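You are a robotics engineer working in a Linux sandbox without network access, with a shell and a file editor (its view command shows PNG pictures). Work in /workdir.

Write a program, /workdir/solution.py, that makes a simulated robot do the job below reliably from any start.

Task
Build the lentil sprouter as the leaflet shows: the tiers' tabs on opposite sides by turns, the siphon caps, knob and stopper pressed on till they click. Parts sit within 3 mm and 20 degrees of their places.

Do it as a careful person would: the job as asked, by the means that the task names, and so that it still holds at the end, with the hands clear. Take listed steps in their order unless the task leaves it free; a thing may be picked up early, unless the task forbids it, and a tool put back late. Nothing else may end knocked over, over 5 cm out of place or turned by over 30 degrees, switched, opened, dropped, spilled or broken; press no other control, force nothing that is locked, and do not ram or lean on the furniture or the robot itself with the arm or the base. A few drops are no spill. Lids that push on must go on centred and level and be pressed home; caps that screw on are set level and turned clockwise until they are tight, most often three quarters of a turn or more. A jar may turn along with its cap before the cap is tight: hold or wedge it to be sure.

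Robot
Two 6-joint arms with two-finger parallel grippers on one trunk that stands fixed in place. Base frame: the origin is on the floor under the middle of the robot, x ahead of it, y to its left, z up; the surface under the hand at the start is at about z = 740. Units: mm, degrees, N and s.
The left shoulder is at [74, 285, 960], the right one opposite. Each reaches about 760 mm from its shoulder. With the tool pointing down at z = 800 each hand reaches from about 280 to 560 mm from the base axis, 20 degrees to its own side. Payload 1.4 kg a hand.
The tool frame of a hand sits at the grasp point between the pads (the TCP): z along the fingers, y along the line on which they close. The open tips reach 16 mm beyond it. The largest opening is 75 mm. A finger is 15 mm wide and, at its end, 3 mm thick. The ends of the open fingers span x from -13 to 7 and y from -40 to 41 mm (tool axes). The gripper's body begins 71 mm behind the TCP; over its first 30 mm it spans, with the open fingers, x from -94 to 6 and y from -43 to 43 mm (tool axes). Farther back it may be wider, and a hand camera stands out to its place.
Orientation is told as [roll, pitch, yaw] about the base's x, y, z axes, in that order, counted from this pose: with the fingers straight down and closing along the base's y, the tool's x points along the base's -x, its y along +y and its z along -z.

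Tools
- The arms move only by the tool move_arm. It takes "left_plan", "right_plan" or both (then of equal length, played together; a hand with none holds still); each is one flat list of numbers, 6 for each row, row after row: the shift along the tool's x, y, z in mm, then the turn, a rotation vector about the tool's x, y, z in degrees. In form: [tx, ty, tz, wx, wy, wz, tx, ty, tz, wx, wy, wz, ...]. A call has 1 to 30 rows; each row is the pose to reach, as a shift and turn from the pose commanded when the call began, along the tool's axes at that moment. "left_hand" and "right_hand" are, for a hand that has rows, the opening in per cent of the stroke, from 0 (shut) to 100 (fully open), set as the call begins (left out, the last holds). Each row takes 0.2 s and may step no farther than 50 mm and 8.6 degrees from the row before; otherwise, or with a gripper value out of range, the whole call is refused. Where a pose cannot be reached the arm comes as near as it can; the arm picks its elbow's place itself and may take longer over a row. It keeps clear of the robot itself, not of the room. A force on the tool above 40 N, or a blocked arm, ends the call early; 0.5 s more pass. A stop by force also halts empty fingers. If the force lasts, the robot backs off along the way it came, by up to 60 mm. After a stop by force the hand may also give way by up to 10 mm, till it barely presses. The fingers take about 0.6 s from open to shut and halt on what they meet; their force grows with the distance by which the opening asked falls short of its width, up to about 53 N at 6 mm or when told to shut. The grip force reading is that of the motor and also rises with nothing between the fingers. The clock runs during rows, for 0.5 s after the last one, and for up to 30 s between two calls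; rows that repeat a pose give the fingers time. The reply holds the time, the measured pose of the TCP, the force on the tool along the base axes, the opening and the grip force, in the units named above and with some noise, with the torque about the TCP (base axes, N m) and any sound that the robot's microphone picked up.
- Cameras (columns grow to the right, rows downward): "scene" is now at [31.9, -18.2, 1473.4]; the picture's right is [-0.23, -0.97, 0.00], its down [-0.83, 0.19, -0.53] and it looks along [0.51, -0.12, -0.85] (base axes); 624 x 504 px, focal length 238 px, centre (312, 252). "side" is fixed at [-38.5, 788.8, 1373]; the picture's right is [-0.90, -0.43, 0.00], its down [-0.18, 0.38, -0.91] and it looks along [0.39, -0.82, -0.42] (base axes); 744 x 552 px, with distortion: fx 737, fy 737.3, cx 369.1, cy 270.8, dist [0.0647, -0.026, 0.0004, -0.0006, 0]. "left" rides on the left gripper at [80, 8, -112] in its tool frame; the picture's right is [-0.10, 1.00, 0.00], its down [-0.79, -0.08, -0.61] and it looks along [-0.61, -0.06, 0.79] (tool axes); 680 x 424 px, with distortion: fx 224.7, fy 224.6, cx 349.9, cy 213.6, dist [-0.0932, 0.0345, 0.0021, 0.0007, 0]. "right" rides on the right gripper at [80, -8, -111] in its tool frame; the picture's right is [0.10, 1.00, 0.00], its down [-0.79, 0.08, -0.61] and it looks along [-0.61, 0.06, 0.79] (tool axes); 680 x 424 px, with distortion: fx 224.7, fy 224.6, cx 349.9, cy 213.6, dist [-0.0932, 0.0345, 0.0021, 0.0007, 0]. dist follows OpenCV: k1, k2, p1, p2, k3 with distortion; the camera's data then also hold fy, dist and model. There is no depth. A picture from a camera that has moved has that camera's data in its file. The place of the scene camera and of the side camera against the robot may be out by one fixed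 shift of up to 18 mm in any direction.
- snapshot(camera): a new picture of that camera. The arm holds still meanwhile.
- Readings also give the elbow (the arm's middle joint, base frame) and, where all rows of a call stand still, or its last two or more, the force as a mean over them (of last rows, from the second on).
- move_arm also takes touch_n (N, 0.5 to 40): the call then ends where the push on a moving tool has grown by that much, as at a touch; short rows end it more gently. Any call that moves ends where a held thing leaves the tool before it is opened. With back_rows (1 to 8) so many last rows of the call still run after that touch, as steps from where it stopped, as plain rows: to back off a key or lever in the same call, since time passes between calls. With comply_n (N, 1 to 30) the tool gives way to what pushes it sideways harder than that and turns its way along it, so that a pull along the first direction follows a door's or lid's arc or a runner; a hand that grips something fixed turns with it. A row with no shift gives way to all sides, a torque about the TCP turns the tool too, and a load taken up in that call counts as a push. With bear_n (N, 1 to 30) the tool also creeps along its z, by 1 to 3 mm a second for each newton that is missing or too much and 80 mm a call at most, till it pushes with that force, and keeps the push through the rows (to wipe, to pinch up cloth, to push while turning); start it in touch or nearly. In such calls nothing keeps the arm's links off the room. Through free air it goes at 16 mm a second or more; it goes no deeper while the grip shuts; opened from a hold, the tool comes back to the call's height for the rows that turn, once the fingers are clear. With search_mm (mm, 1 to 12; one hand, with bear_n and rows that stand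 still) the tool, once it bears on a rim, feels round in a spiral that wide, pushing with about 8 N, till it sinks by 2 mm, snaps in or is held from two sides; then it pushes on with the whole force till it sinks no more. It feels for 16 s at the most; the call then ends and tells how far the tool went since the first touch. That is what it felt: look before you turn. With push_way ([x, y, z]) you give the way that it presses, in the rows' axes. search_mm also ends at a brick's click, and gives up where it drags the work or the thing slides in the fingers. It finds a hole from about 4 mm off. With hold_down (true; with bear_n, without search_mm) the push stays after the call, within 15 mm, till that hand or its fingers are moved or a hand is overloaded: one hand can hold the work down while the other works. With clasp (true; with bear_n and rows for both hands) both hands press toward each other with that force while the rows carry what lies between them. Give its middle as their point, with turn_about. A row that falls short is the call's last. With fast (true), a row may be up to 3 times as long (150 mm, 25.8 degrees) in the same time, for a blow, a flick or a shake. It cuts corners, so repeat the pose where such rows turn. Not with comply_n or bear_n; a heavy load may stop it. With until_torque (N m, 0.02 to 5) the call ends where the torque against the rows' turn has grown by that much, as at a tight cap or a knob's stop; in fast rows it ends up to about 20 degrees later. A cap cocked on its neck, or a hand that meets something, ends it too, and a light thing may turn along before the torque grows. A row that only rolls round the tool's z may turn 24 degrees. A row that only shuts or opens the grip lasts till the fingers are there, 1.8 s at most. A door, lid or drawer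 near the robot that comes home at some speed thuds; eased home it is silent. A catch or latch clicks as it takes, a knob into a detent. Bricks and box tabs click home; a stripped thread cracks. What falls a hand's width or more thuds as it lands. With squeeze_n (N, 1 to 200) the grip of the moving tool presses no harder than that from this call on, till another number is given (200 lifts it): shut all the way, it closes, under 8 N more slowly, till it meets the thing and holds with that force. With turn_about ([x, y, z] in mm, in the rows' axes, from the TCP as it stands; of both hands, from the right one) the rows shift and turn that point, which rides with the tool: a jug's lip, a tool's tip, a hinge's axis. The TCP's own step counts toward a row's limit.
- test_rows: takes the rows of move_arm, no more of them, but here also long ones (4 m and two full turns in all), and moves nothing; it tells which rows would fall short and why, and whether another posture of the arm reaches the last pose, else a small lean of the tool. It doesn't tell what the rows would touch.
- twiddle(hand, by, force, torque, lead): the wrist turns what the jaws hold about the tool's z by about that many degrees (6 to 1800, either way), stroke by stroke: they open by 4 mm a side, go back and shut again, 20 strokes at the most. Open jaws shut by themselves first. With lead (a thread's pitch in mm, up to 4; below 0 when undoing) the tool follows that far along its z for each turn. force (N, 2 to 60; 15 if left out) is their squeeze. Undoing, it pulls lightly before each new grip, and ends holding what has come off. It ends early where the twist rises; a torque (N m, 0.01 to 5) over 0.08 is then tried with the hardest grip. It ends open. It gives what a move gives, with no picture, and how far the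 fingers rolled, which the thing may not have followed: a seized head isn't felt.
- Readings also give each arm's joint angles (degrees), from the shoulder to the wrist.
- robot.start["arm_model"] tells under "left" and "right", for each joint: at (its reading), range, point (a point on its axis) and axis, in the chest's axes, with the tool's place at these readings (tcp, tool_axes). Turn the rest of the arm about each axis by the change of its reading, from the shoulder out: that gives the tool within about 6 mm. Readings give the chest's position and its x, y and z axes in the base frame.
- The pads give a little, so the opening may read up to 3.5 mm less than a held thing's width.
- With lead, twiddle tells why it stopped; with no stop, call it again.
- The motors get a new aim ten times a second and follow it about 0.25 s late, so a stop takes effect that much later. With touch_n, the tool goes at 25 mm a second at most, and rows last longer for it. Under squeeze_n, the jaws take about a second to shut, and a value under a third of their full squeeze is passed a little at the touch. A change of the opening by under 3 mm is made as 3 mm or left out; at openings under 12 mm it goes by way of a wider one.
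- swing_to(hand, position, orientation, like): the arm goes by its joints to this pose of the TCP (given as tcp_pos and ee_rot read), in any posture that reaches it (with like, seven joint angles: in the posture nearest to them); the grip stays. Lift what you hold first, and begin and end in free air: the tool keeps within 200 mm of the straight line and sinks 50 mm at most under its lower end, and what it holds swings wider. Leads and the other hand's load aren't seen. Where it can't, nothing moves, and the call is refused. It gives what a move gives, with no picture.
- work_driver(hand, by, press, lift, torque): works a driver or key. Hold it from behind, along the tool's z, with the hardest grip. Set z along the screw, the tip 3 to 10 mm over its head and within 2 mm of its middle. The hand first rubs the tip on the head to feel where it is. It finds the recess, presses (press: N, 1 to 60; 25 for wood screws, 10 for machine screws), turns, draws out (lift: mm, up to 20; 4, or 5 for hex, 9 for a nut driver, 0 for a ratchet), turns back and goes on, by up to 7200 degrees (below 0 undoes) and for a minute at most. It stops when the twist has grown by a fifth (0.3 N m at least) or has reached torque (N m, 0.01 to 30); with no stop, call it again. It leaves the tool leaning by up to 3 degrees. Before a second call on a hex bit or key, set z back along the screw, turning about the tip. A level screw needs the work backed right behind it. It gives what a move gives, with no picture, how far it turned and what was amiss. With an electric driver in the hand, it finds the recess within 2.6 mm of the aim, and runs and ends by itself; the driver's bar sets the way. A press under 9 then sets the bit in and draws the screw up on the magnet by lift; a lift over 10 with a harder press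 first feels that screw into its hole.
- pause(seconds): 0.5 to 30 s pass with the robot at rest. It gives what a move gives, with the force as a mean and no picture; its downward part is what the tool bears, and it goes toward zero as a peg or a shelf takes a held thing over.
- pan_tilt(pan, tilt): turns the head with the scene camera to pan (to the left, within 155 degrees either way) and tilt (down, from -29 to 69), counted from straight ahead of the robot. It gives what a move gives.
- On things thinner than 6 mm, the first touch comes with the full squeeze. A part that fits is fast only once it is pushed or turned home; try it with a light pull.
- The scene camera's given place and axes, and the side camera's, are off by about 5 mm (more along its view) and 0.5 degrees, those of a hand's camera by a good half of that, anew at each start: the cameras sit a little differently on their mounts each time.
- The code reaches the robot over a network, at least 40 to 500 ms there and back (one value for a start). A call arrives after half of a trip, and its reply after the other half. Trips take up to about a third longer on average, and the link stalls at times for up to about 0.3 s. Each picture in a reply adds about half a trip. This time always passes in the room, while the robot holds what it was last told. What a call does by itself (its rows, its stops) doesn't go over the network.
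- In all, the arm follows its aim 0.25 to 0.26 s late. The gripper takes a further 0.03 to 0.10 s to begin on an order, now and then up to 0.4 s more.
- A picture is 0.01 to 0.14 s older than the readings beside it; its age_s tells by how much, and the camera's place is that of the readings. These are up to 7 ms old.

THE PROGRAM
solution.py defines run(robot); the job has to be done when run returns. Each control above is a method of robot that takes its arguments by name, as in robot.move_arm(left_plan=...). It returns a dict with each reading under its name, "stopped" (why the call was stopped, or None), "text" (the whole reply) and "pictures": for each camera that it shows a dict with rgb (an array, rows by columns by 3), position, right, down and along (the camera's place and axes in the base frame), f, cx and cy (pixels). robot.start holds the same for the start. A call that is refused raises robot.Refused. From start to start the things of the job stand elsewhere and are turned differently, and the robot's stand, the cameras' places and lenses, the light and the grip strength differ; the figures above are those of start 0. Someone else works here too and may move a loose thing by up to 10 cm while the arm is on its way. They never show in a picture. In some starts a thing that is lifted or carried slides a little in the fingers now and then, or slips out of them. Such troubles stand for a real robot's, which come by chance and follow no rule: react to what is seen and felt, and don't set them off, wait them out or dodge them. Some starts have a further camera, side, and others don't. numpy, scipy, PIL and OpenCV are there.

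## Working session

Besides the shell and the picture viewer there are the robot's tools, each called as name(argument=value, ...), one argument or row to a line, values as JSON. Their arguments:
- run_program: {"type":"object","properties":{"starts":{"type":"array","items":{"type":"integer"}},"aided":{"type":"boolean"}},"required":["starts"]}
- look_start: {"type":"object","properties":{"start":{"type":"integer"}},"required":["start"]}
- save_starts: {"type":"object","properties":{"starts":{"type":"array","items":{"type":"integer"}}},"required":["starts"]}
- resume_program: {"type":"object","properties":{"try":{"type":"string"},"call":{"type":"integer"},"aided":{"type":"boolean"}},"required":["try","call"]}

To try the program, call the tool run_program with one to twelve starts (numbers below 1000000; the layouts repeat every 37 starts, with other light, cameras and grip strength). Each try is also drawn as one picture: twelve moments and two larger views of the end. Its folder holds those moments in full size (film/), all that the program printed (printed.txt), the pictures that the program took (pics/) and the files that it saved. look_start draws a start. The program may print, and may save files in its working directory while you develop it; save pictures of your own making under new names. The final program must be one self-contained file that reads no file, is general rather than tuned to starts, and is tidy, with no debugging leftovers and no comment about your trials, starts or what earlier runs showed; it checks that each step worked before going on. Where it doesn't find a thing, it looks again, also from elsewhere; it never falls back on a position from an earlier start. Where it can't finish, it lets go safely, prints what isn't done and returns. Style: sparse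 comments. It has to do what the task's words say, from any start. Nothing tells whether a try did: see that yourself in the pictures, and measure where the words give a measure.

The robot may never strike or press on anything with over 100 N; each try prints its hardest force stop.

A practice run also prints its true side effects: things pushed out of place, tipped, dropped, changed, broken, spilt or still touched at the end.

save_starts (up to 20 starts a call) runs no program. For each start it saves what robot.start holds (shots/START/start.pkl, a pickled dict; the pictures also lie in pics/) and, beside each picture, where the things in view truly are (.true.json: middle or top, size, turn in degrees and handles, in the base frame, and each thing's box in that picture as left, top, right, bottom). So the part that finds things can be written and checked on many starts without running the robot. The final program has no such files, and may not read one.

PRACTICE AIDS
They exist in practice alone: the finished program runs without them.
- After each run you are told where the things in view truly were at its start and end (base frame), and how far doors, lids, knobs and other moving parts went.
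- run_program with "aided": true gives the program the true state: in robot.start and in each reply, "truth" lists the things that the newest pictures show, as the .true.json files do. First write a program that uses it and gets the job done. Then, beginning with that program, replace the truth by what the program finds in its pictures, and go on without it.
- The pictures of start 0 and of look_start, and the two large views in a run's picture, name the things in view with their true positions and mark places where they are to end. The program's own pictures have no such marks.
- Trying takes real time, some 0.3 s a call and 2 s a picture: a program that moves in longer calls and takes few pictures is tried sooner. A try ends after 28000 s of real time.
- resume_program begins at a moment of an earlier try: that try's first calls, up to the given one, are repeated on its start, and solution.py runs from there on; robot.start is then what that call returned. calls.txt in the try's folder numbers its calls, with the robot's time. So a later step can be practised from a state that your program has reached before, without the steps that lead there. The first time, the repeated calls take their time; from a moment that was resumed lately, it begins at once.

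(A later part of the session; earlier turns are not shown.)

```bash
cd /workdir; ls; ls src dev; wc -l src/*; cat dev/mk.py; cat dev/x7.py; cat dev/hooks.py
```

```text
dev
pics
runs
shots
solution.py
src
start0
dev:
a.png
a1.py
a2.py
a3.py
a4.py
a5.py
all.txt
b.png
ba-0.9.pkl
ba.py
ba0.9.pkl
ba0.pkl
base0.py
cam.py
crop.py
f1.py
f2.py
first_full.py
fit0.py
fr.pkl
g1.py
g2.py
g3.py
g4.py
h1.py
hooks.py
k1.py
k10.pkl
k2.py
k3.pkl
k3.py
k5.pkl
kin.py
lay.py
lf.png
lg.sh
lib.py
mk.py
p1.py
s1.py
sheet.py
sheet0.png
sheet12.png
sheet24.png
sheet36.png
side.png
t1.py
t2.py
t3.py
t4.py
t5.py
t6.py
truth.py
v1.py
x1.py
x10.py
x2.py
x3.py
x4.py
x5.py
x6.py
x7.py
x8.py
x9.py

src:
a_geometry.py
b_vision.py
c_arm.py
d_parts.py
e_room.py
f_eyes.py
g_hands.py
h_build.py
  138 src/a_geometry.py
  182 src/b_vision.py
  253 src/c_arm.py
  131 src/d_parts.py
   67 src/e_room.py
  357 src/f_eyes.py
  226 src/g_hands.py
  194 src/h_build.py
 1548 total
# mk.py main.py [final] : builds ../solution.py
import glob,sys,re
src=''.join(open(f).read() for f in sorted(glob.glob('/workdir/src/[a-y]_*.py')))
src+=open('/workdir/dev/hooks.py').read()+open(sys.argv[1]).read()
open('/workdir/solution.py','w').write(src)
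def main(robot):
    Builder(robot).build()
def run(robot): dev_run(robot, main)


# dev hooks
import pickle, sys, time, traceback
np.set_printoptions(precision=2, suppress=True, linewidth=220)
_LOG = [None]; _T = [0.0, 0]
def log(*a):
    print('%3d %6.1f' % (_T[1], _T[0]), *a, file=_LOG[0], flush=True)
class Spy:
    def __init__(s, robot):
        s.r = robot; s.start = robot.start; s.Refused = robot.Refused; s.calls = []; s.truth = robot.start.get('truth')
        _LOG[0] = open('out.txt', 'w')
    def __getattr__(s, name):
        def call(**kw):
            r = getattr(s.r, name)(**kw); _T[1] += 1; _T[0] = r.get('time_s', _T[0])
            if r.get('truth') is not None: s.truth = r['truth']
            s.calls.append((name, kw, {k: (v if k != 'pictures' else {c: {a: b for a, b in p.items() if a != 'rgb'} for c, p in v.items()}) for k, v in r.items()}))
            return r
        return call
    def save(s):
        pickle.dump(({k: v for k, v in s.start.items() if k != 'pictures'}, s.calls), open('calls.pkl', 'wb'))
def save_state(cell, tag):
    robot = cell.robot; cell.robot = None; seen = [p.seen for p in cell.parts]; field = cell.room.field; cell.room.field = None
    for a in cell.arms: a.robot = None
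    for p in cell.parts: p.seen = None
    class P(pickle.Pickler):
        def persistent_id(s, o): return o.__name__ if isinstance(o, type) and o.__name__ in globals() and globals()[o.__name__] is o and o.__module__ == Part.__module__ else next((k for k in ('BOWL','TIER','LID','CAP','KNOB','STOPPER') if globals()[k] is o), None)
    with open('state_%03d_%s.pkl' % (_T[1], tag), 'wb') as f: P(f).dump(cell)
    cell.robot = robot; cell.room.field = field
    for a in cell.arms: a.robot = robot
    for p, s in zip(cell.parts, seen): p.seen = s
def load_state(path, robot=None):
    class U(pickle.Unpickler):
        def persistent_load(s, k): return globals()[k]
    cell = U(open(path, 'rb')).load(); cell.robot = robot; cell.room.build(cell.room.heights)
    for p in cell.parts: p.__dict__.setdefault('ground', TABLE)
    _T[1] = int(path.split('state_')[1][:3])
    for a in cell.arms:
        a.robot = robot; a.__dict__.setdefault('clicked', False)
        if robot and a.name + '_tcp_pos' in robot.start: a.note(robot.start)
    return cell
def dev_run(robot, main):
    spy = Spy(robot); t = time.process_time()
    try: main(spy)
    except Exception: print(traceback.format_exc()[-900:]); log(traceback.format_exc())
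    spy.save(); print('calls', _T[1], 'time', _T[0], 'cpu', round(time.process_time() - t))
def tr(cell, *names):
    for t in cell.robot.truth or []:
        if any(all(w in t['name'] for w in n.split()) for n in names) and not ('lid' in names and 'knob' in t['name'] and 'knob' not in names): log('TRUTH', t['name'], np.array(t['centre']) - ('tier' in t['name']) * 10 * heading(t['yaw']), 'yaw', t['yaw'], 'tilt', t['tilt'], t['foot_top_z'])
def side(cell, *names):
    if cell.robot.truth is None: return
    cell.robot.snapshot(camera='side' if 'side' in cell.robot.start['pictures'] else 'scene'); tr(cell, *names)
```

```bash
cd /workdir; cat src/a_geometry.py src/b_vision.py
```

```text
"""Builds the lentil sprouter: bowl, three tiers with their siphon caps, lid, knob and stopper.

Poses are 4x4 matrices in the base frame (mm, degrees). The arms read their own pose some degrees
wrong, so every picture from a hand also refines a model of that error.
"""
import cv2
import numpy as np
from scipy import ndimage
from scipy.spatial.transform import Rotation

TABLE = 740.0
X, Y, Z = 0, 1, 2


class Failed(Exception):
    pass


# ---------------------------------------------------------------- geometry

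def shift(x=0.0, y=0.0, z=0.0):
    offset = np.stack(np.broadcast_arrays(x, y, z), -1)
    pose = np.zeros(offset.shape[:-1] + (4, 4)) + np.eye(4)
    pose[..., :3, 3] = offset
    return pose


def turn(axis, degrees):
    angle = np.radians(degrees)
    i, j = (axis + 1) % 3, (axis + 2) % 3
    pose = np.zeros(np.shape(angle) + (4, 4)) + np.eye(4)
    pose[..., i, i] = pose[..., j, j] = np.cos(angle)
    pose[..., j, i] = np.sin(angle)
    pose[..., i, j] = -np.sin(angle)
    return pose


def from_twist(twist):
    twist = np.asarray(twist, float)
    pose = shift(*np.moveaxis(twist[..., :3], -1, 0))
    rotation = Rotation.from_rotvec(twist[..., 3:].reshape(-1, 3), degrees=True)
    pose[..., :3, :3] = rotation.as_matrix().reshape(twist.shape[:-1] + (3, 3))
    return pose


def to_twist(pose):
    rotation = Rotation.from_matrix(pose[..., :3, :3].reshape(-1, 3, 3)).as_rotvec(degrees=True)
    return np.concatenate([pose[..., :3, 3], rotation.reshape(pose.shape[:-2] + (3,))], -1)


def inverse(pose):
    back = np.zeros_like(pose) + np.eye(4)
    back[..., :3, :3] = pose[..., :3, :3].swapaxes(-1, -2)
    back[..., :3, 3:] = -back[..., :3, :3] @ pose[..., :3, 3:]
    return back


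def carry(pose, points):
    return np.asarray(points, float) @ pose[..., :3, :3].swapaxes(-1, -2) + pose[..., None, :3, 3]


def origin(pose):
    return pose[..., :3, 3]


def norm(vectors):
    return np.linalg.norm(vectors, axis=-1)


def wrap(degrees):
    return (degrees + 180) % 360 - 180


def bearing(vectors):
    return np.degrees(np.arctan2(vectors[..., 1], vectors[..., 0]))


def heading(degrees):
    return turn(Z, degrees)[..., :3, 0]


def ramp(values, low, high):
    return np.clip((values - low) / (high - low), 0, 1)


def grid(*axes):
    return [a.ravel() for a in np.meshgrid(*[np.asarray(a, float) for a in axes], indexing='ij')]


def circle(radius, z, count=72, x=0.0):
    return heading(np.arange(count) * 360 / count) * radius + [x, 0, z]


def tool_pose(point, yaw, lean):
    """Fingers down at point, closing square to yaw, and pointing along yaw by lean degrees."""
    return shift(*np.moveaxis(np.asarray(point, float), -1, 0)) @ turn(Z, yaw) @ turn(Y, 180 - lean)


# ---------------------------------------------------------------- kinematics

SHOULDER, UPPER_ARM, FOREARM, WRIST, HAND = 20.0, 264.0, (-60.0, 245.0), 74.0, (43.6, 0.0, 166.5)
JOINT_LOW = np.array([-148, -88, 2, -88, 2, -118])
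JOINT_HIGH = np.array([173, 118, 175, 88, 178, 118])
ELBOW_STRAIGHT = np.degrees(np.arctan2(-FOREARM[0], FOREARM[1]))


def links(q):
    """Frames of the elbow, the forearm's end, the wrist and the tool, from the arm's own base."""
    q = np.moveaxis(q, -1, 0)
    elbow = turn(Z, q[0]) @ shift(SHOULDER) @ turn(Y, q[1]) @ shift(z=UPPER_ARM) @ turn(Y, q[2])
    end = elbow @ shift(FOREARM[0], 0, FOREARM[1]) @ turn(Y, q[3])
    wrist = end @ shift(z=WRIST) @ turn(X, q[4] - 90)
    return elbow, end, wrist, wrist @ turn(Z, q[5]) @ shift(*HAND)


def solve_joints(tool):
    """The joint angles, elbow up, for a tool pose given from the arm's base; NaN beyond reach."""
    wrist = origin(tool @ inverse(shift(*HAND)))
    q0 = bearing(wrist)
    local = turn(Z, -q0) @ tool
    pitch = np.degrees(np.arctan2(local[..., 0, 2], local[..., 2, 2])) % 360
    roll = -np.degrees(np.arcsin(np.clip(local[..., 1, 2], -1, 1)))
    q5 = bearing((turn(X, -roll) @ turn(Y, -pitch) @ local)[..., :3, 0])
    out = norm(wrist[..., :2]) - SHOULDER - WRIST * np.sin(np.radians(pitch))
    up = wrist[..., 2] - WRIST * np.cos(np.radians(pitch))
    forearm = np.hypot(*FOREARM)
    cosine = (out ** 2 + up ** 2 - UPPER_ARM ** 2 - forearm ** 2) / (2 * UPPER_ARM * forearm)
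    bend = np.arccos(np.where(np.abs(cosine) <= 1, cosine, np.nan))
    q1 = np.degrees(np.arctan2(out, up) - np.arctan2(forearm * np.sin(bend), UPPER_ARM + forearm * cosine))
    q2 = np.degrees(bend) + ELBOW_STRAIGHT
    return np.stack([q0, q1, q2, pitch - q1 - q2, roll + 90, q5], -1)


def joint_room(q):
    """Degrees left to the nearest joint limit or to a nearly straight elbow."""
    room = np.minimum(q - JOINT_LOW, JOINT_HIGH - q).min(-1)
    room = np.minimum(room, np.minimum(q[..., 2] - ELBOW_STRAIGHT - 12, 75 - np.abs(q[..., 4] - 90)))
    return np.nan_to_num(room, nan=-90.0)


# ---------------------------------------------------------------- pictures

def likeness(rgb, colour):
    """How well white-balanced pixels match a named colour, from 0 to 1."""
    red, green, blue = np.moveaxis(rgb, -1, 0)
    light = rgb.max(-1)
    a, b = red - (green + blue) / 2, 0.866 * (green - blue)
    hue, purity = np.degrees(np.arctan2(b, a)), np.hypot(a, b) / (light + 0.05)
    cool = (green - red) / (light + 0.05)
    if colour == 'white':
        return ramp(cool, 0.12, 0.04) * ramp(purity, 0.4, 0.3) * ramp(light, 0.25, 0.4)
    if colour == 'table':
        return ramp(cool, 0.04, 0.09) * ramp(purity, 0.42, 0.32) * ramp(np.abs(wrap(hue - 130)), 65, 50)
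    if colour == 'black':
        return ramp(light, 0.7, 0.45) * ramp(cool, 0.12, 0.06)
    middle, half, pure = {'red': (0, 12.5, 0.3), 'orange': (23, 15, 0.3), 'wood': (35, 20, 0.2),
                          'yellow': (51, 17, 0.28), 'green': (117, 35, 0.35), 'blue': (-140, 42, 0.2)}[colour]
    return ramp(np.abs(wrap(hue - middle)), half + 4, half - 4) * ramp(purity, pure - 0.08, pure + 0.08)


def table_tint(rgb):
    """The gains that balance a camera's colours, taken from the pale green table."""
    smooth = cv2.GaussianBlur(rgb.astype(np.float32), (0, 0), 1.2) + 4
    chroma = np.log(smooth / smooth[..., 1:2])
    red, blue = chroma[..., 0], chroma[..., 2]
    table = (red < -0.03) & (red > -0.35) & (blue > -0.45) & (blue < 0) & (smooth[..., 1] > 50)
    if table.sum() < 500:
        return np.ones(3)
    return np.exp(-np.median(chroma[table], 0) - [0.19, 0, 0.12])


class View:
    def __init__(self, picture, tint):
        self.focal = np.array([picture['f'], picture.get('fy', picture['f'])])
        self.centre = np.array([picture['cx'], picture['cy']])
        self.lens = np.array(picture.get('dist', np.zeros(5)), float)
        self.pose = shift(*picture['position'])
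        u, _, vt = np.linalg.svd(np.column_stack([picture['right'], picture['down'], picture['along']]))
        self.pose[:3, :3] = u @ vt
        rgb = np.asarray(picture['rgb'], np.float32) * tint.astype(np.float32)
        smooth = cv2.GaussianBlur(rgb, (0, 0), 0.9)
        table = likeness(smooth / 100, 'table') > 0.5
        level = float(np.median(smooth[table][:, 1])) if table.sum() > 500 else 100.0
        self.rgb, self.smooth = rgb / level, smooth / level
        self.hidden = np.zeros(rgb.shape[:2], np.float32)

    def distort(self, flat):
        k1, k2, p1, p2, k3 = self.lens
        x, y = flat[..., 0], flat[..., 1]
        r2 = x * x + y * y
        gain = 1 + r2 * (k1 + r2 * (k2 + r2 * k3))
        return np.stack([x * gain + 2 * p1 * x * y + p2 * (r2 + 2 * x * x),
                         y * gain + p1 * (r2 + 2 * y * y) + 2 * p2 * x * y], -1)

    def flat(self, points):
        local = (points - origin(self.pose)) @ self.pose[:3, :3]
        return local[..., :2] / np.maximum(local[..., 2:], 0.2 * norm(local)[..., None] + 1e-6)

    def pixels(self, points):
        return np.clip(self.distort(self.flat(points)) * self.focal + self.centre, -3000, 3000)

    def on_plane(self, pixels, height):
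        flat = seen = (np.asarray(pixels, float) - self.centre) / self.focal
        for _ in range(15):
            flat = flat + 0.8 * (seen - self.distort(flat))
        rays = np.concatenate([flat, np.ones_like(flat[..., :1])], -1) @ self.pose[:3, :3].T
        return origin(self.pose) + rays * (height - self.pose[2, 3]) / np.minimum(rays[..., 2:], -1e-3)

    @staticmethod
    def sample(image, pixels, outside=0.0):
        spots = pixels.reshape(-1, 2)
        coordinates = [spots[:, 1], spots[:, 0]]
        planes = [ndimage.map_coordinates(plane, coordinates, order=1, cval=outside)
                  for plane in np.moveaxis(np.atleast_3d(image), -1, 0)]
        return np.stack(planes, -1).reshape(pixels.shape[:-1] + image.shape[2:])

    def shows(self, pixels):
        return self.sample(self.hidden, pixels, 1.0) < 0.01

    def match(self, colour, pixels):
        return likeness(self.sample(self.smooth, pixels), colour)

    def outline(self, points, count):
        """Evenly spread points on the outline of a convex body, and its outward normals in the picture."""
        flat = self.flat(points)
        corners = cv2.convexHull(flat.astype(np.float32), returnPoints=False).ravel()
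        corners = np.append(corners, corners[0])
        length = np.append(0, np.cumsum(norm(np.diff(flat[corners], axis=0))))
        places = np.arange(count) * length[-1] / count

        def along(offset):
            return np.stack([np.interp((places + offset) % length[-1], length, c) for c in points[corners].T], -1)

        step = length[-1] / 400
        tangent = self.pixels(along(step)) - self.pixels(along(-step))
        return along(0), tangent[:, ::-1] * [1, -1] / (norm(tangent)[:, None] + 1e-9)

    def hide(self, points, margin):
        hull = cv2.convexHull(self.flat(points).astype(np.float32))[:, 0]
        fine = np.linspace(hull, np.roll(hull, -1, 0), 6, axis=1).reshape(-1, 2)
        polygon = np.round(np.clip(self.distort(fine) * self.focal + self.centre, -3000, 3000)).astype(np.int32)
        cv2.fillPoly(self.hidden, [polygon], 1.0)
        cv2.polylines(self.hidden, [polygon], True, 1.0, 2 * margin + 1)

    def edges(self, pixels, normals, colour, reach, fringe):
        """How far along each normal the colour ends, to a fraction of a pixel, and whether it does.

        A glossy wall mirrors the room near its outline, so its colour may fade up to fringe pixels early.
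        """
        span = 5 + fringe
        steps = np.arange(-2 * reach - 2 * fringe - span - 1, 2 * reach + span + 1.1) / 2
        line = pixels[:, None] + steps[:, None] * normals[:, None]
        across = (normals[:, ::-1] * [1, -1])[:, None]
        profile = sum(self.sample(self.rgb, line + side * across) for side in (-1, 0, 1)) / 3
        total = np.cumsum(np.pad(likeness(profile, colour), ((0, 0), (1, 0))), 1)
        at = np.arange(span + 1, len(steps) - span - 1)
        drop = (total[:, at] - total[:, at - span] - total[:, at + span + 1] + total[:, at + 1]) / span
        best = np.argmax(drop - 0.15 * np.abs(steps[at]) / (reach + fringe), 1)
        rows, offset = np.arange(len(pixels)), steps[at[best]]
        if fringe:
            beyond = np.minimum(at[best, None] + np.arange(-2, 2 * fringe + 3), len(steps) - 3)
            sharp = norm(profile[rows[:, None], beyond + 2] - profile[rows[:, None], beyond - 2])
            offset = steps[beyond[rows, np.argmax(np.minimum(sharp, 0.4) - 0.008 * np.arange(sharp.shape[1]), 1)]]
        for _ in range(2):
            middle = np.clip(np.round((offset - steps[0]) * 2).astype(int), 5, len(steps) - 6)
            window = profile[rows[:, None], middle[:, None] + np.arange(-5, 6)]
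            inner, outer = window[:, :2].mean(1), window[:, -2:].mean(1)
            contrast = axis = inner - outer
            if colour != 'black':
                shade = outer / (norm(outer)[:, None] + 1e-9)
                axis = contrast - 0.9 * (contrast * shade).sum(1, keepdims=True) * shade
            share = ((window - outer[:, None]) * axis[:, None]).sum(-1)
            share = np.clip(share / np.maximum((contrast * axis).sum(1, keepdims=True), 1e-4), -0.1, 1.1)
            offset = steps[middle] + 0.5 * (share[:, 2:-2].sum(1) - 3.5)
        return offset, drop[rows, best] > (0.3 if fringe else 0.45)


class Fit:
    """Shifts bodies until their outline lies on the edge of their colour in a view.

    The spread tells how far they may be out along x, y and z and, with two more numbers, tilted about x and y.
    """

    def __init__(self, view, bodies, colour, spread, reaches=(6, 4, 2.5, 2.5), count=120, usable=None):
        free = len(spread)
        prior = np.diag(np.asarray(spread, float) ** -2.0)
        pivot = shift(*np.vstack(bodies).mean(0))

        def motion(change):
            return pivot @ from_twist(np.append(change, np.zeros(6 - free))) @ inverse(pivot)

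        change = np.zeros(free)
        for reach in reaches:
            self.motion = motion(change)
            outlines = [view.outline(carry(self.motion, body), count) for body in bodies]
            points, normals = (np.vstack(column) for column in zip(*outlines))
            pixels, points = view.pixels(points), carry(inverse(self.motion), points)
            shown = view.shows(pixels) & (usable(points) if usable else True)
            fringe = 0 if colour == 'black' else int(np.clip(0.06 * np.ptp(pixels, axis=0).max() - 5, 0, 8))
            offset, found = view.edges(pixels, normals, colour, reach, fringe)
            slope = np.stack([((view.pixels(carry(motion(change + 0.01 * axis), points)) - pixels) * normals).sum(1)
                              for axis in np.eye(free)], 1) / 0.01
            step = np.zeros(free)
            for scale in (reach, reach / 3, reach / 5):
                weight = (found & shown) / (1 + ((offset - slope @ step) / scale) ** 2)
                step = np.linalg.solve(slope.T * weight @ slope + prior, slope.T * weight @ offset - prior @ change)
            change = change + step
        self.motion, self.shift, self.tilt = motion(change), change[:3], change[3:]
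        miss = offset - slope @ step
        self.shown = shown.mean()
        self.quality = (found & shown & (np.abs(miss) < 1)).sum() / max(shown.sum(), 10)
        self.misfit = np.where(found, np.minimum(miss ** 2 / 2, 1), 1)[shown].mean() if shown.any() else 1.0
        # Blur and shading move whole stretches of an edge together, which limits what many points can tell.
        nx, ny = normals.T
        warps = np.stack([np.ones_like(nx), nx, ny, nx * nx - ny * ny, 2 * nx * ny], 1)
        root = np.sqrt(weight)[:, None]
        trust = root * np.linalg.inv(0.5 ** 2 * np.eye(len(nx)) + 0.2 ** 2 * (root * warps) @ (root * warps).T) * root.T
        self.covariance = np.linalg.inv(slope.T @ trust @ slope + np.eye(free) / 100 ** 2)
        self.free_shift = self.shift + (self.covariance @ slope.T @ trust @ miss)[:3]
        self.debug = pixels, normals, miss, found & shown  # dev
```

```bash
cd /workdir; cat src/c_arm.py src/d_parts.py
```

```text
# ---------------------------------------------------------------- arms

STROKE = 75.0
TIP = 16.0
# Sections of a finger: z, x of its back edge (the front edge is at 7), thickness.
FINGER = np.array([(TIP, -4.5, 2.5), (-12, -30, 7), (-35, -56, 15), (-47, -96, 19), (-70, -96, 23)])
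# Joint offsets; shift and turn of the arm's base; shift and turn of the camera about the TCP.
ERROR_SPREAD = np.repeat([2.5, 2.5, 8.0, 1.0, 0.3, 0.4], 3)
# Newton millimetres for each degree by which a joint trails its command.
STIFFNESS = np.array([8000, 8000, 7000, 200, 200, 200])
WOBBLE_SPREAD = np.repeat([0.7, 0.15], 3)


def finger_piece(index, side, gap):
    return np.array([(x, side * (gap / 2 + y), z) for z, back, thick in FINGER[index:index + 2]
                     for x in (back, 7) for y in (0, thick)])


def hand_balls(gap):
    """Centres (tool axes) and radii of balls that cover the hand, with some slack away from the tips."""
    balls = []
    for z in (16, 11, 6, 0, -6, -12, -20, -28, -35, -47, -60):
        back, thick = (np.interp(-z, -FINGER[:, 0], FINGER[:, k]) for k in (1, 2))
        balls += [(x, side * (gap / 2 + y), z, (TIP - z) / 20) for side in (-1, 1) for y in (0, thick)
                  for x in np.linspace(back, 7, 3 if z > -10 else 5)]
    balls += [(x, y, z, 20) for x in (-78, -44, -10) for y in (-28, 0, 28) for z in (-84, -110)]
    balls += [(x, y, -120, 20) for x in (30, 60, 86) for y in (-12, 12)]
    balls = np.array(balls, float)
    return balls[:, :3], balls[:, 3]


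class Arm:
    def __init__(self, robot, name):
        self.robot, self.name = robot, name
        self.side = 1 if name == 'left' else -1
        points = np.array(robot.start['arm_model'][name]['point']) + np.round(robot.start['chest position'])
        self.base = shift(points[0, 0], points[0, 1], points[1, 2])
        self.mount = (turn(Z, 5.6 * self.side) @ shift(80.4, 0, -111.55 - 0.45 * self.side)
                      @ turn(Y, -37.7) @ turn(Z, 90))
        self.expected = np.zeros(18)
        self.errors = np.zeros(18)
        self.wobble = np.eye(4)
        self.tint = table_tint(robot.start['pictures'][name]['rgb'])
        self.calibrated = self.clicked = False
        self.held = self.grip = None
        self.note(robot.start)

    def note(self, reply):
        roll, pitch, yaw = reply[self.name + '_ee_rot']
        self.read = shift(*reply[self.name + '_tcp_pos']) @ turn(Z, yaw) @ turn(Y, pitch) @ turn(X, roll) @ turn(Y, 180)
        self.force = np.array(reply[self.name + '_contact_force'], float)
        self.gap = reply[self.name + '_finger_gap']
        self.reply = reply

    def read_joints(self, read):
        return solve_joints(inverse(self.base) @ read)

    def true_base(self):
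        return self.base @ from_twist(self.errors[6:12])

    def camera(self, q, errors):
        tool = self.base @ from_twist(errors[..., 6:12]) @ links(q + errors[..., :6])[3]
        return tool @ from_twist(errors[..., 12:]) @ self.mount

    def joints(self, pose):
        """What the joints have to read for the tool to be truly at pose."""
        return solve_joints(inverse(self.true_base()) @ pose @ inverse(self.wobble)) - self.errors[:6]

    def pose_at(self, q):
        return self.true_base() @ links(q + self.errors[:6])[3] @ self.wobble

    @property
    def q(self):
        return self.read_joints(self.read)

    @property
    def pose(self):
        return self.pose_at(self.q)

    def room(self, *poses):
        return np.min([joint_room(self.joints(pose)) for pose in poses], 0)

    def balls(self, pose, gap):
        points, radii = hand_balls(gap)
        q = np.nan_to_num(self.joints(pose)) + self.errors[:6]
        elbow, end, wrist, _ = (self.true_base() @ frame for frame in links(q))
        limb = [carry(elbow, [(-60, 0, 60), (-60, 0, 150)]), carry(end, [(0, 0, 0), (-35, 0, WRIST)]),
                carry(wrist, [(0, 0, 0), (0, 0, 35)])]
        return np.concatenate([carry(pose, points)] + limb, -2), np.append(radii, [45, 45, 48, 42, 42, 42])

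    def play(self, path, gap=None, since=None, **options):
        """Moves through joint readings, one a row, counted from where the tool is read to be, or from since."""
        if not np.isfinite(path).all():
            raise Failed('a pose is out of reach')
        if gap is not None:
            options[self.name + '_hand'] = float(np.clip(100 * gap / STROKE, 0, 100))
        rows = to_twist(inverse(self.read if since is None else since) @ self.base @ links(np.asarray(path))[3])
        try:
            self.note(self.robot.move_arm(**{self.name + '_plan': rows.round(3).ravel().tolist()}, **options))
        except self.robot.Refused as refusal:
            raise Failed(f'a move was refused: {refusal}')
        self.clicked |= any(sound in str(self.reply.get('heard')) for sound in ('snap', 'click'))
        log('  play', self.name, len(rows), options, '->', origin(self.pose), 'err', to_twist(inverse(self.base @ links(path[-1])[3]) @ self.read), 'F', self.force, 'gap', self.gap, self.reply['stopped'], self.reply.get('heard'), [l for l in self.reply['text'].split('\n') if not l.startswith(('time_s', 'left', 'right', 'chest', 'head', 'truth', 'heard'))])  # dev
        if self.reply.get('heard'): log('HEARD', self.reply['heard'])  # dev
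        if self.held and gap is None and self.gap < self.held.kind.width / 2:
            lost, self.held = self.held, None
            raise Failed(f'the {lost.name} slipped out of the fingers')
        return self.reply['stopped']

    def go(self, goal, pace=15.0, rest=0, **options):
        """A straight move of about pace millimetres a row."""
        start = self.pose
        twist = to_twist(inverse(start) @ goal)
        count = int(np.clip(np.ceil(max(norm(twist[:3]) / pace, norm(twist[3:]) / 5)), 1, 30 - rest))
        shares = np.minimum(np.arange(1, count + rest + 1) / count, 1)
        return self.play(self.joints(start @ from_twist(shares[:, None] * twist)), **options)

    def lower(self, goal, touch=5.0, pace=4.0):
        """Goes down to goal; False if something is in the way. Friction can feel like a touch, so it tries again."""
        for _ in range(6):
            height = self.pose[2, 3]
            if not self.go(goal, pace, touch_n=touch):
                return True
            if height - self.pose[2, 3] < 1.0:
                break
        return False

    def push(self, most, travel):
        """Pushes straight down, harder step by step, until something clicks; ends without force.

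        The wrist is far softer than the shoulder, so each joint is led by its own share of the force.
        """
        line, commanded = self.pose, self.read
        for force in np.arange(5, 1.6 * most, 2.5):
            q = self.joints(shift(z=self.pose[2, 3] - line[2, 3] - 0.5) @ line)
            levers = np.degrees((self.pose_at(q + 0.01 * np.eye(6))[:, 2, 3] - self.pose_at(q)[2, 3]) / 0.01)
            aim = q - force * levers / STIFFNESS
            if not joint_room(aim) > -10:
                break
            stopped = self.play([aim], since=commanded)
            commanded = self.read if stopped else self.base @ links(aim)[3]
            log('    push', force, 'lead', aim - self.q, 'off', origin(self.pose - line), 'F', self.force)  # dev
            if stopped or self.clicked or self.force[2] > most or line[2, 3] - self.pose[2, 3] > travel:
                break
        self.play(np.linspace(self.read_joints(commanded), self.q, 6)[1:], since=commanded)

    def set_gap(self, gap, rows=3, **options):
        self.play(np.tile(self.q, (rows, 1)), gap, **options)

    def follow(self, path, gap=None):
        """Runs along a finely sampled path of joint readings, starting and ending gently."""
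        poses = links(path)[3]
        steps = to_twist(inverse(poses[:-1]) @ poses[1:])
        length = np.append(0, np.cumsum(np.maximum(norm(steps[:, :3]) / 36, norm(steps[:, 3:]) / 6) + 1e-6))
        calls = int(np.ceil(length[-1] / 20))
        count = int(np.ceil(1.25 * length[-1] / calls)) + 1
        share = np.arange(1, count + 1) / count
        share = share - 0.25 * np.sin(2 * np.pi * share) / (2 * np.pi)
        for call in range(calls):
            places = (call + share) * length[-1] / calls
            rows = np.stack([np.interp(places, length, joint) for joint in path.T], -1)
            if self.play(rows, gap) or norm(origin(self.read) - origin(self.base @ links(rows[-1])[3])) > 15:
                return False
        return True

    def snapshot(self):
        view = View(self.robot.snapshot(camera=self.name)['pictures'][self.name], self.tint)
        view.arm, view.q = self, self.read_joints(view.pose @ inverse(self.mount))
        view.gap = self.gap
        return view

    def measure_mount(self, views):
        """The open fingertips show how the camera sits on the hand."""
        shifts = []
        for view in views:
            placed, view.pose = view.pose, self.mount
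            view.hidden[:] = 0
            tips = [finger_piece(0, side, view.gap) for side in (-1, 1)]
            fit = Fit(view, tips, 'black', [4, 4, 4], (12, 8, 4, 2.5, 2.5), usable=lambda points: points[:, 2] > -8)
            view.pose = placed
            if fit.quality > 0.6:
                shifts.append(fit.shift)
        if shifts:
            self.errors[12:15] = self.expected[12:15] = MOUNT_BIAS - np.median(shifts, 0)
        log('mount', self.name, np.array(shifts))  # dev
        return bool(shifts)


MOUNT_BIAS = np.array([0.0, 0.0, -1.6])


class Mark:
    """A place that stays the same from picture to picture."""

    def __init__(self, point, spread):
        self.point, self.expected, self.spread = np.array(point, float), np.array(point, float), np.array(spread, float)


class Calibration:
    """Least squares over all sightings, for the arms' errors and the places of the marks."""

    def __init__(self, arms):
        self.arms, self.sightings = arms, []

    def add(self, view, seen):
        axes = view.pose[:3, :3]
        points = np.array([(point - origin(view.pose)) @ axes for _, point, _ in seen])
        covariances = np.array([axes.T @ covariance @ axes + 0.1 ** 2 * np.eye(3) for _, _, covariance in seen])
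        view.sighting = dict(arm=view.arm, q=view.q, marks=[mark for mark, _, _ in seen], points=points,
                             covariances=covariances, wobble=np.zeros(6), weights=np.ones(len(seen)))
        self.sightings.append(view.sighting)

    def solve(self, rounds=3):
        marks = list({id(mark): mark for sighting in self.sightings for mark in sighting['marks']}.values())
        first = {id(mark): 36 + 3 * k for k, mark in enumerate(marks)}
        expected = np.concatenate([arm.expected for arm in self.arms] + [mark.expected for mark in marks])
        prior = np.concatenate([ERROR_SPREAD] * 2 + [mark.spread for mark in marks]) ** -2.0
        for round_ in range(rounds + 1):
            state = np.concatenate([arm.errors for arm in self.arms] + [mark.point for mark in marks])
            normal, pull = np.diag(prior), prior * (expected - state)
            for sighting in self.sightings:
                slope, miss, trust = self.linearise(sighting, reweigh=round_ > 0)
                columns = np.concatenate([18 * self.arms.index(sighting['arm']) + np.arange(18)]
                                         + [first[id(mark)] + np.arange(3) for mark in sighting['marks']])
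                normal[np.ix_(columns, columns)] += slope.T @ trust @ slope
                pull[columns] += slope.T @ trust @ miss
            if round_ < rounds:
                state = state + np.linalg.solve(normal, pull)
                for k, arm in enumerate(self.arms):
                    arm.errors = state[18 * k:18 * k + 18]
                for mark in marks:
                    mark.point = state[first[id(mark)]:][:3]

    @staticmethod
    def linearise(sighting, reweigh):
        arm, count = sighting['arm'], len(sighting['marks'])
        cameras = arm.camera(sighting['q'], arm.errors + np.vstack([np.zeros(18), 0.01 * np.eye(18)]))
        cameras = np.concatenate([cameras, cameras[0] @ from_twist(0.01 * np.eye(6))])
        local = carry(inverse(cameras), [mark.point for mark in sighting['marks']]).reshape(25, -1)
        slope, miss = (local[1:] - local[0]).T / 0.01, sighting['points'].ravel() - local[0]
        sway = slope[:, 18:] * WOBBLE_SPREAD ** 2 @ slope[:, 18:].T
        for k, covariance in enumerate(sighting['covariances']):
            rows = slice(3 * k, 3 * k + 3)
            if reweigh:
                surprise = miss[rows] @ np.linalg.solve(covariance + sway[rows, rows], miss[rows])
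                sighting['weights'][k] = 1 / (1 + (surprise / 12) ** 2)
            sway[rows, rows] += covariance / sighting['weights'][k] + (1 / sighting['weights'][k] - 1) * 0.2 * np.eye(3)
        trust = np.linalg.inv(sway)
        sighting['wobble'] = WOBBLE_SPREAD ** 2 * (slope[:, 18:].T @ trust @ miss)
        sighting['miss'] = miss - slope[:, 18:] @ sighting['wobble']  # dev
        return np.hstack([slope[:, :18], np.kron(np.eye(count), cameras[0, :3, :3].T)]), miss, trust


# ---------------------------------------------------------------- parts

class Kind:
    def __init__(self, radius, height, rings, hold, wall=None, floor=0.0, hole=None, spigot=()):
        self.radius, self.height, self.wall, self.floor, self.hole = radius, height, wall, floor, hole
        self.hold_top, self.hold_depth, self.width = hold
        self.opening = max(self.width + 15, 24)
        self.big = radius > 30
        self.body, self.nested_body = (np.vstack([circle(r, z, 72 if self.big else 32) for r, z in shown])
                                       for shown in ([*spigot, *rings], rings))
        self.hull = np.vstack([circle(radius, z, 24 if self.big else 6) for z in (0, height)])


# Rings are (radius, z). A hold is the top of what the fingers take, how deep they reach, and its width.
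# A hole is (x, z, radius) in the part's axes, whose x points to the tab or the filler neck.
BOWL = Kind(60, 50, [(59.1, 2.3), (58.8, 22.6), (56.3, 50.7)], (50, 20, 7), wall=52.0, floor=5)
TIER = Kind(55, 42, [(54.5, 5.6), (54.6, 42)], (42, 20, 3), wall=52.0, floor=7, hole=(24.0, 29.5, 2.8),
            spigot=[(49, 0)])
LID = Kind(55, 11, [(54.9, 9.4), (54.9, 10.9)], (24, 10, 9), hole=(33.3, 20.5, 6.5))
CAP = Kind(9, 22, [(8.3, 0.6), (8.75, 20.7), (7.5, 22.2)], (22, 14, 17))
KNOB = Kind(13, 28, [(12.5, 0.4), (12.9, 26), (11.75, 27.7)], (28, 17, 25))
STOPPER = Kind(10.5, 23, [(5.8, 0), (9.5, 8.3), (10.3, 13), (9, 22.8)], (23, 11, 20))
TAB = np.column_stack(grid((54, 76), (-6, 6), (15, 42)))
TIER.hull = np.vstack([TIER.hull, TAB])


class Part:
    def __init__(self, name, kind, colour):
        self.name, self.kind, self.colour = name, kind, colour
        self.mark = self.attitude = self.seen = None
        self.turn_known = self.built = False
        self.ground = TABLE

    def put(self, pose, spread=(30, 30, 0.2)):
        self.mark, self.attitude = Mark(origin(pose), spread), shift(*-origin(pose)) @ pose
        self.ground = pose[2, 3] if self.upright else self.middle[2] - self.kind.radius

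    @property
    def pose(self):
        return shift(*self.mark.point) @ self.attitude

    @property
    def middle(self):
        return origin(self.pose @ shift(z=self.kind.height / 2))

    @property
    def spot(self):
        return np.append(self.middle[:2], self.ground)

    @property
    def yaw(self):
        return bearing(self.attitude[:3, 0])

    @property
    def upright(self):
        return self.attitude[2, 2] > 0.9

    @property
    def on_table(self):
        return self.ground < TABLE + 20

    def body(self):
        return carry(self.pose, self.kind.body if self.on_table else self.kind.nested_body)

    def distance(self, points):
        """From points to the part, which is taken as a few rings and upright or lying cylinders."""
        kind = self.kind
        x, y, z = np.moveaxis((points - self.mark.point) @ self.attitude[:3, :3], -1, 0)

        def solid(across, top):
            beyond = np.maximum(z - top, -z)
            return np.where((across > 0) | (beyond > 0), np.hypot(np.maximum(across, 0), np.maximum(beyond, 0)),
                            np.maximum(across, beyond))

        out = np.hypot(x, y)
        pieces = [solid(out - kind.radius, kind.floor if kind.wall else kind.height)]
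        if kind.wall:
            pieces.append(solid(np.maximum(out - kind.radius, kind.wall - out), kind.height))
        if kind is TIER and self.turn_known:
            pieces += [solid(np.maximum(np.abs(x - 65) - 10, np.abs(y) - 6), 40), solid(np.hypot(x - 24, y) - 5, 29)]
        elif kind is TIER:
            pieces.append(solid(out - 75, 40))
        elif kind is LID:
            pieces.append(solid(np.hypot(x - 34, y) - 11, 21) if self.turn_known else solid(out - 47, 21))
            pieces.append(solid(out - 5, 24))
        return np.min(pieces, 0)


def resting(kind, spot, yaw, tilt):
    """The pose of a part that touches the ground, with its middle over spot and its top tilted toward yaw."""
    height = kind.height / 2 * np.abs(np.cos(np.radians(tilt))) + kind.radius * np.sin(np.radians(tilt))
    return shift(spot[..., 0], spot[..., 1], spot[..., 2] + height) @ turn(Z, yaw) @ turn(Y, tilt) @ shift(z=-kind.height / 2)


def scores(view, part, feet):
    """For places on the table: how much the view looks like the part standing there, and how much is seen."""
    kind, eye = part.kind, origin(view.pose)
    away = feet - eye
    ring = heading(bearing(away)[:, None] + np.arange(15, 360, 30))
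    far = np.cos(np.radians(np.arange(15, 360, 30))) > 0
    top = far | (norm(away[:, :2]) < kind.radius)[:, None]
    bottom = 9 if kind in (LID, STOPPER) else 2
    rim = view.pixels(feet[:, None] + ring * (kind.radius - 1) + np.where(top, kind.height, bottom)[..., None] * [0, 0, 1])
    middle = rim.mean(1, keepdims=True)
    outward = (rim - middle) / (norm(rim - middle)[..., None] + 1e-6)
    slack = (1.0 + (6 if kind is CAP else 2.5) * view.focal[0] / norm(away))[:, None, None]
    inner, outer = rim - outward * np.minimum(slack, 0.45 * norm(rim - middle)[..., None]), rim + outward * slack
    shown = view.shows(inner) & view.shows(outer)
    inside = (view.match(part.colour, inner) + view.match(part.colour, (inner + 2 * middle) / 3)) / 2
    outside = (view.match(part.colour, outer) + 1 - view.match('table', outer)) / 2
    return ((inside - outside) * shown).mean(1), shown.mean(1)


def best_places(views, part, centre, radius, count=1):
    """The likeliest places for a part within radius of centre, as (score, foot), best first."""
    step = 4.0 if part.kind.big else 2.5
    span = np.arange(-radius, radius + step, step)
    feet = np.column_stack(grid(centre[0] + span, centre[1] + span, [centre[2]]))
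    feet = feet[norm(feet - centre) <= radius]
    middles = feet + [0, 0, part.kind.height * 0.7]
    feet = feet[np.max([view.match(part.colour, view.pixels(middles)) for view in views], 0) > 0.3]
    total, seen = np.sum([scores(view, part, feet) for view in views], 0) if len(feet) else np.zeros((2, 0))
    score = total / np.maximum(seen, 0.7 if len(views) == 1 else 1.5)
    places = []
    while len(places) < count and len(score) and score.max() > 0.25:
        best = np.argmax(score)
        places.append((score[best], feet[best]))
        score[norm(feet - feet[best]) < 1.9 * part.kind.radius] = 0
    return places
```

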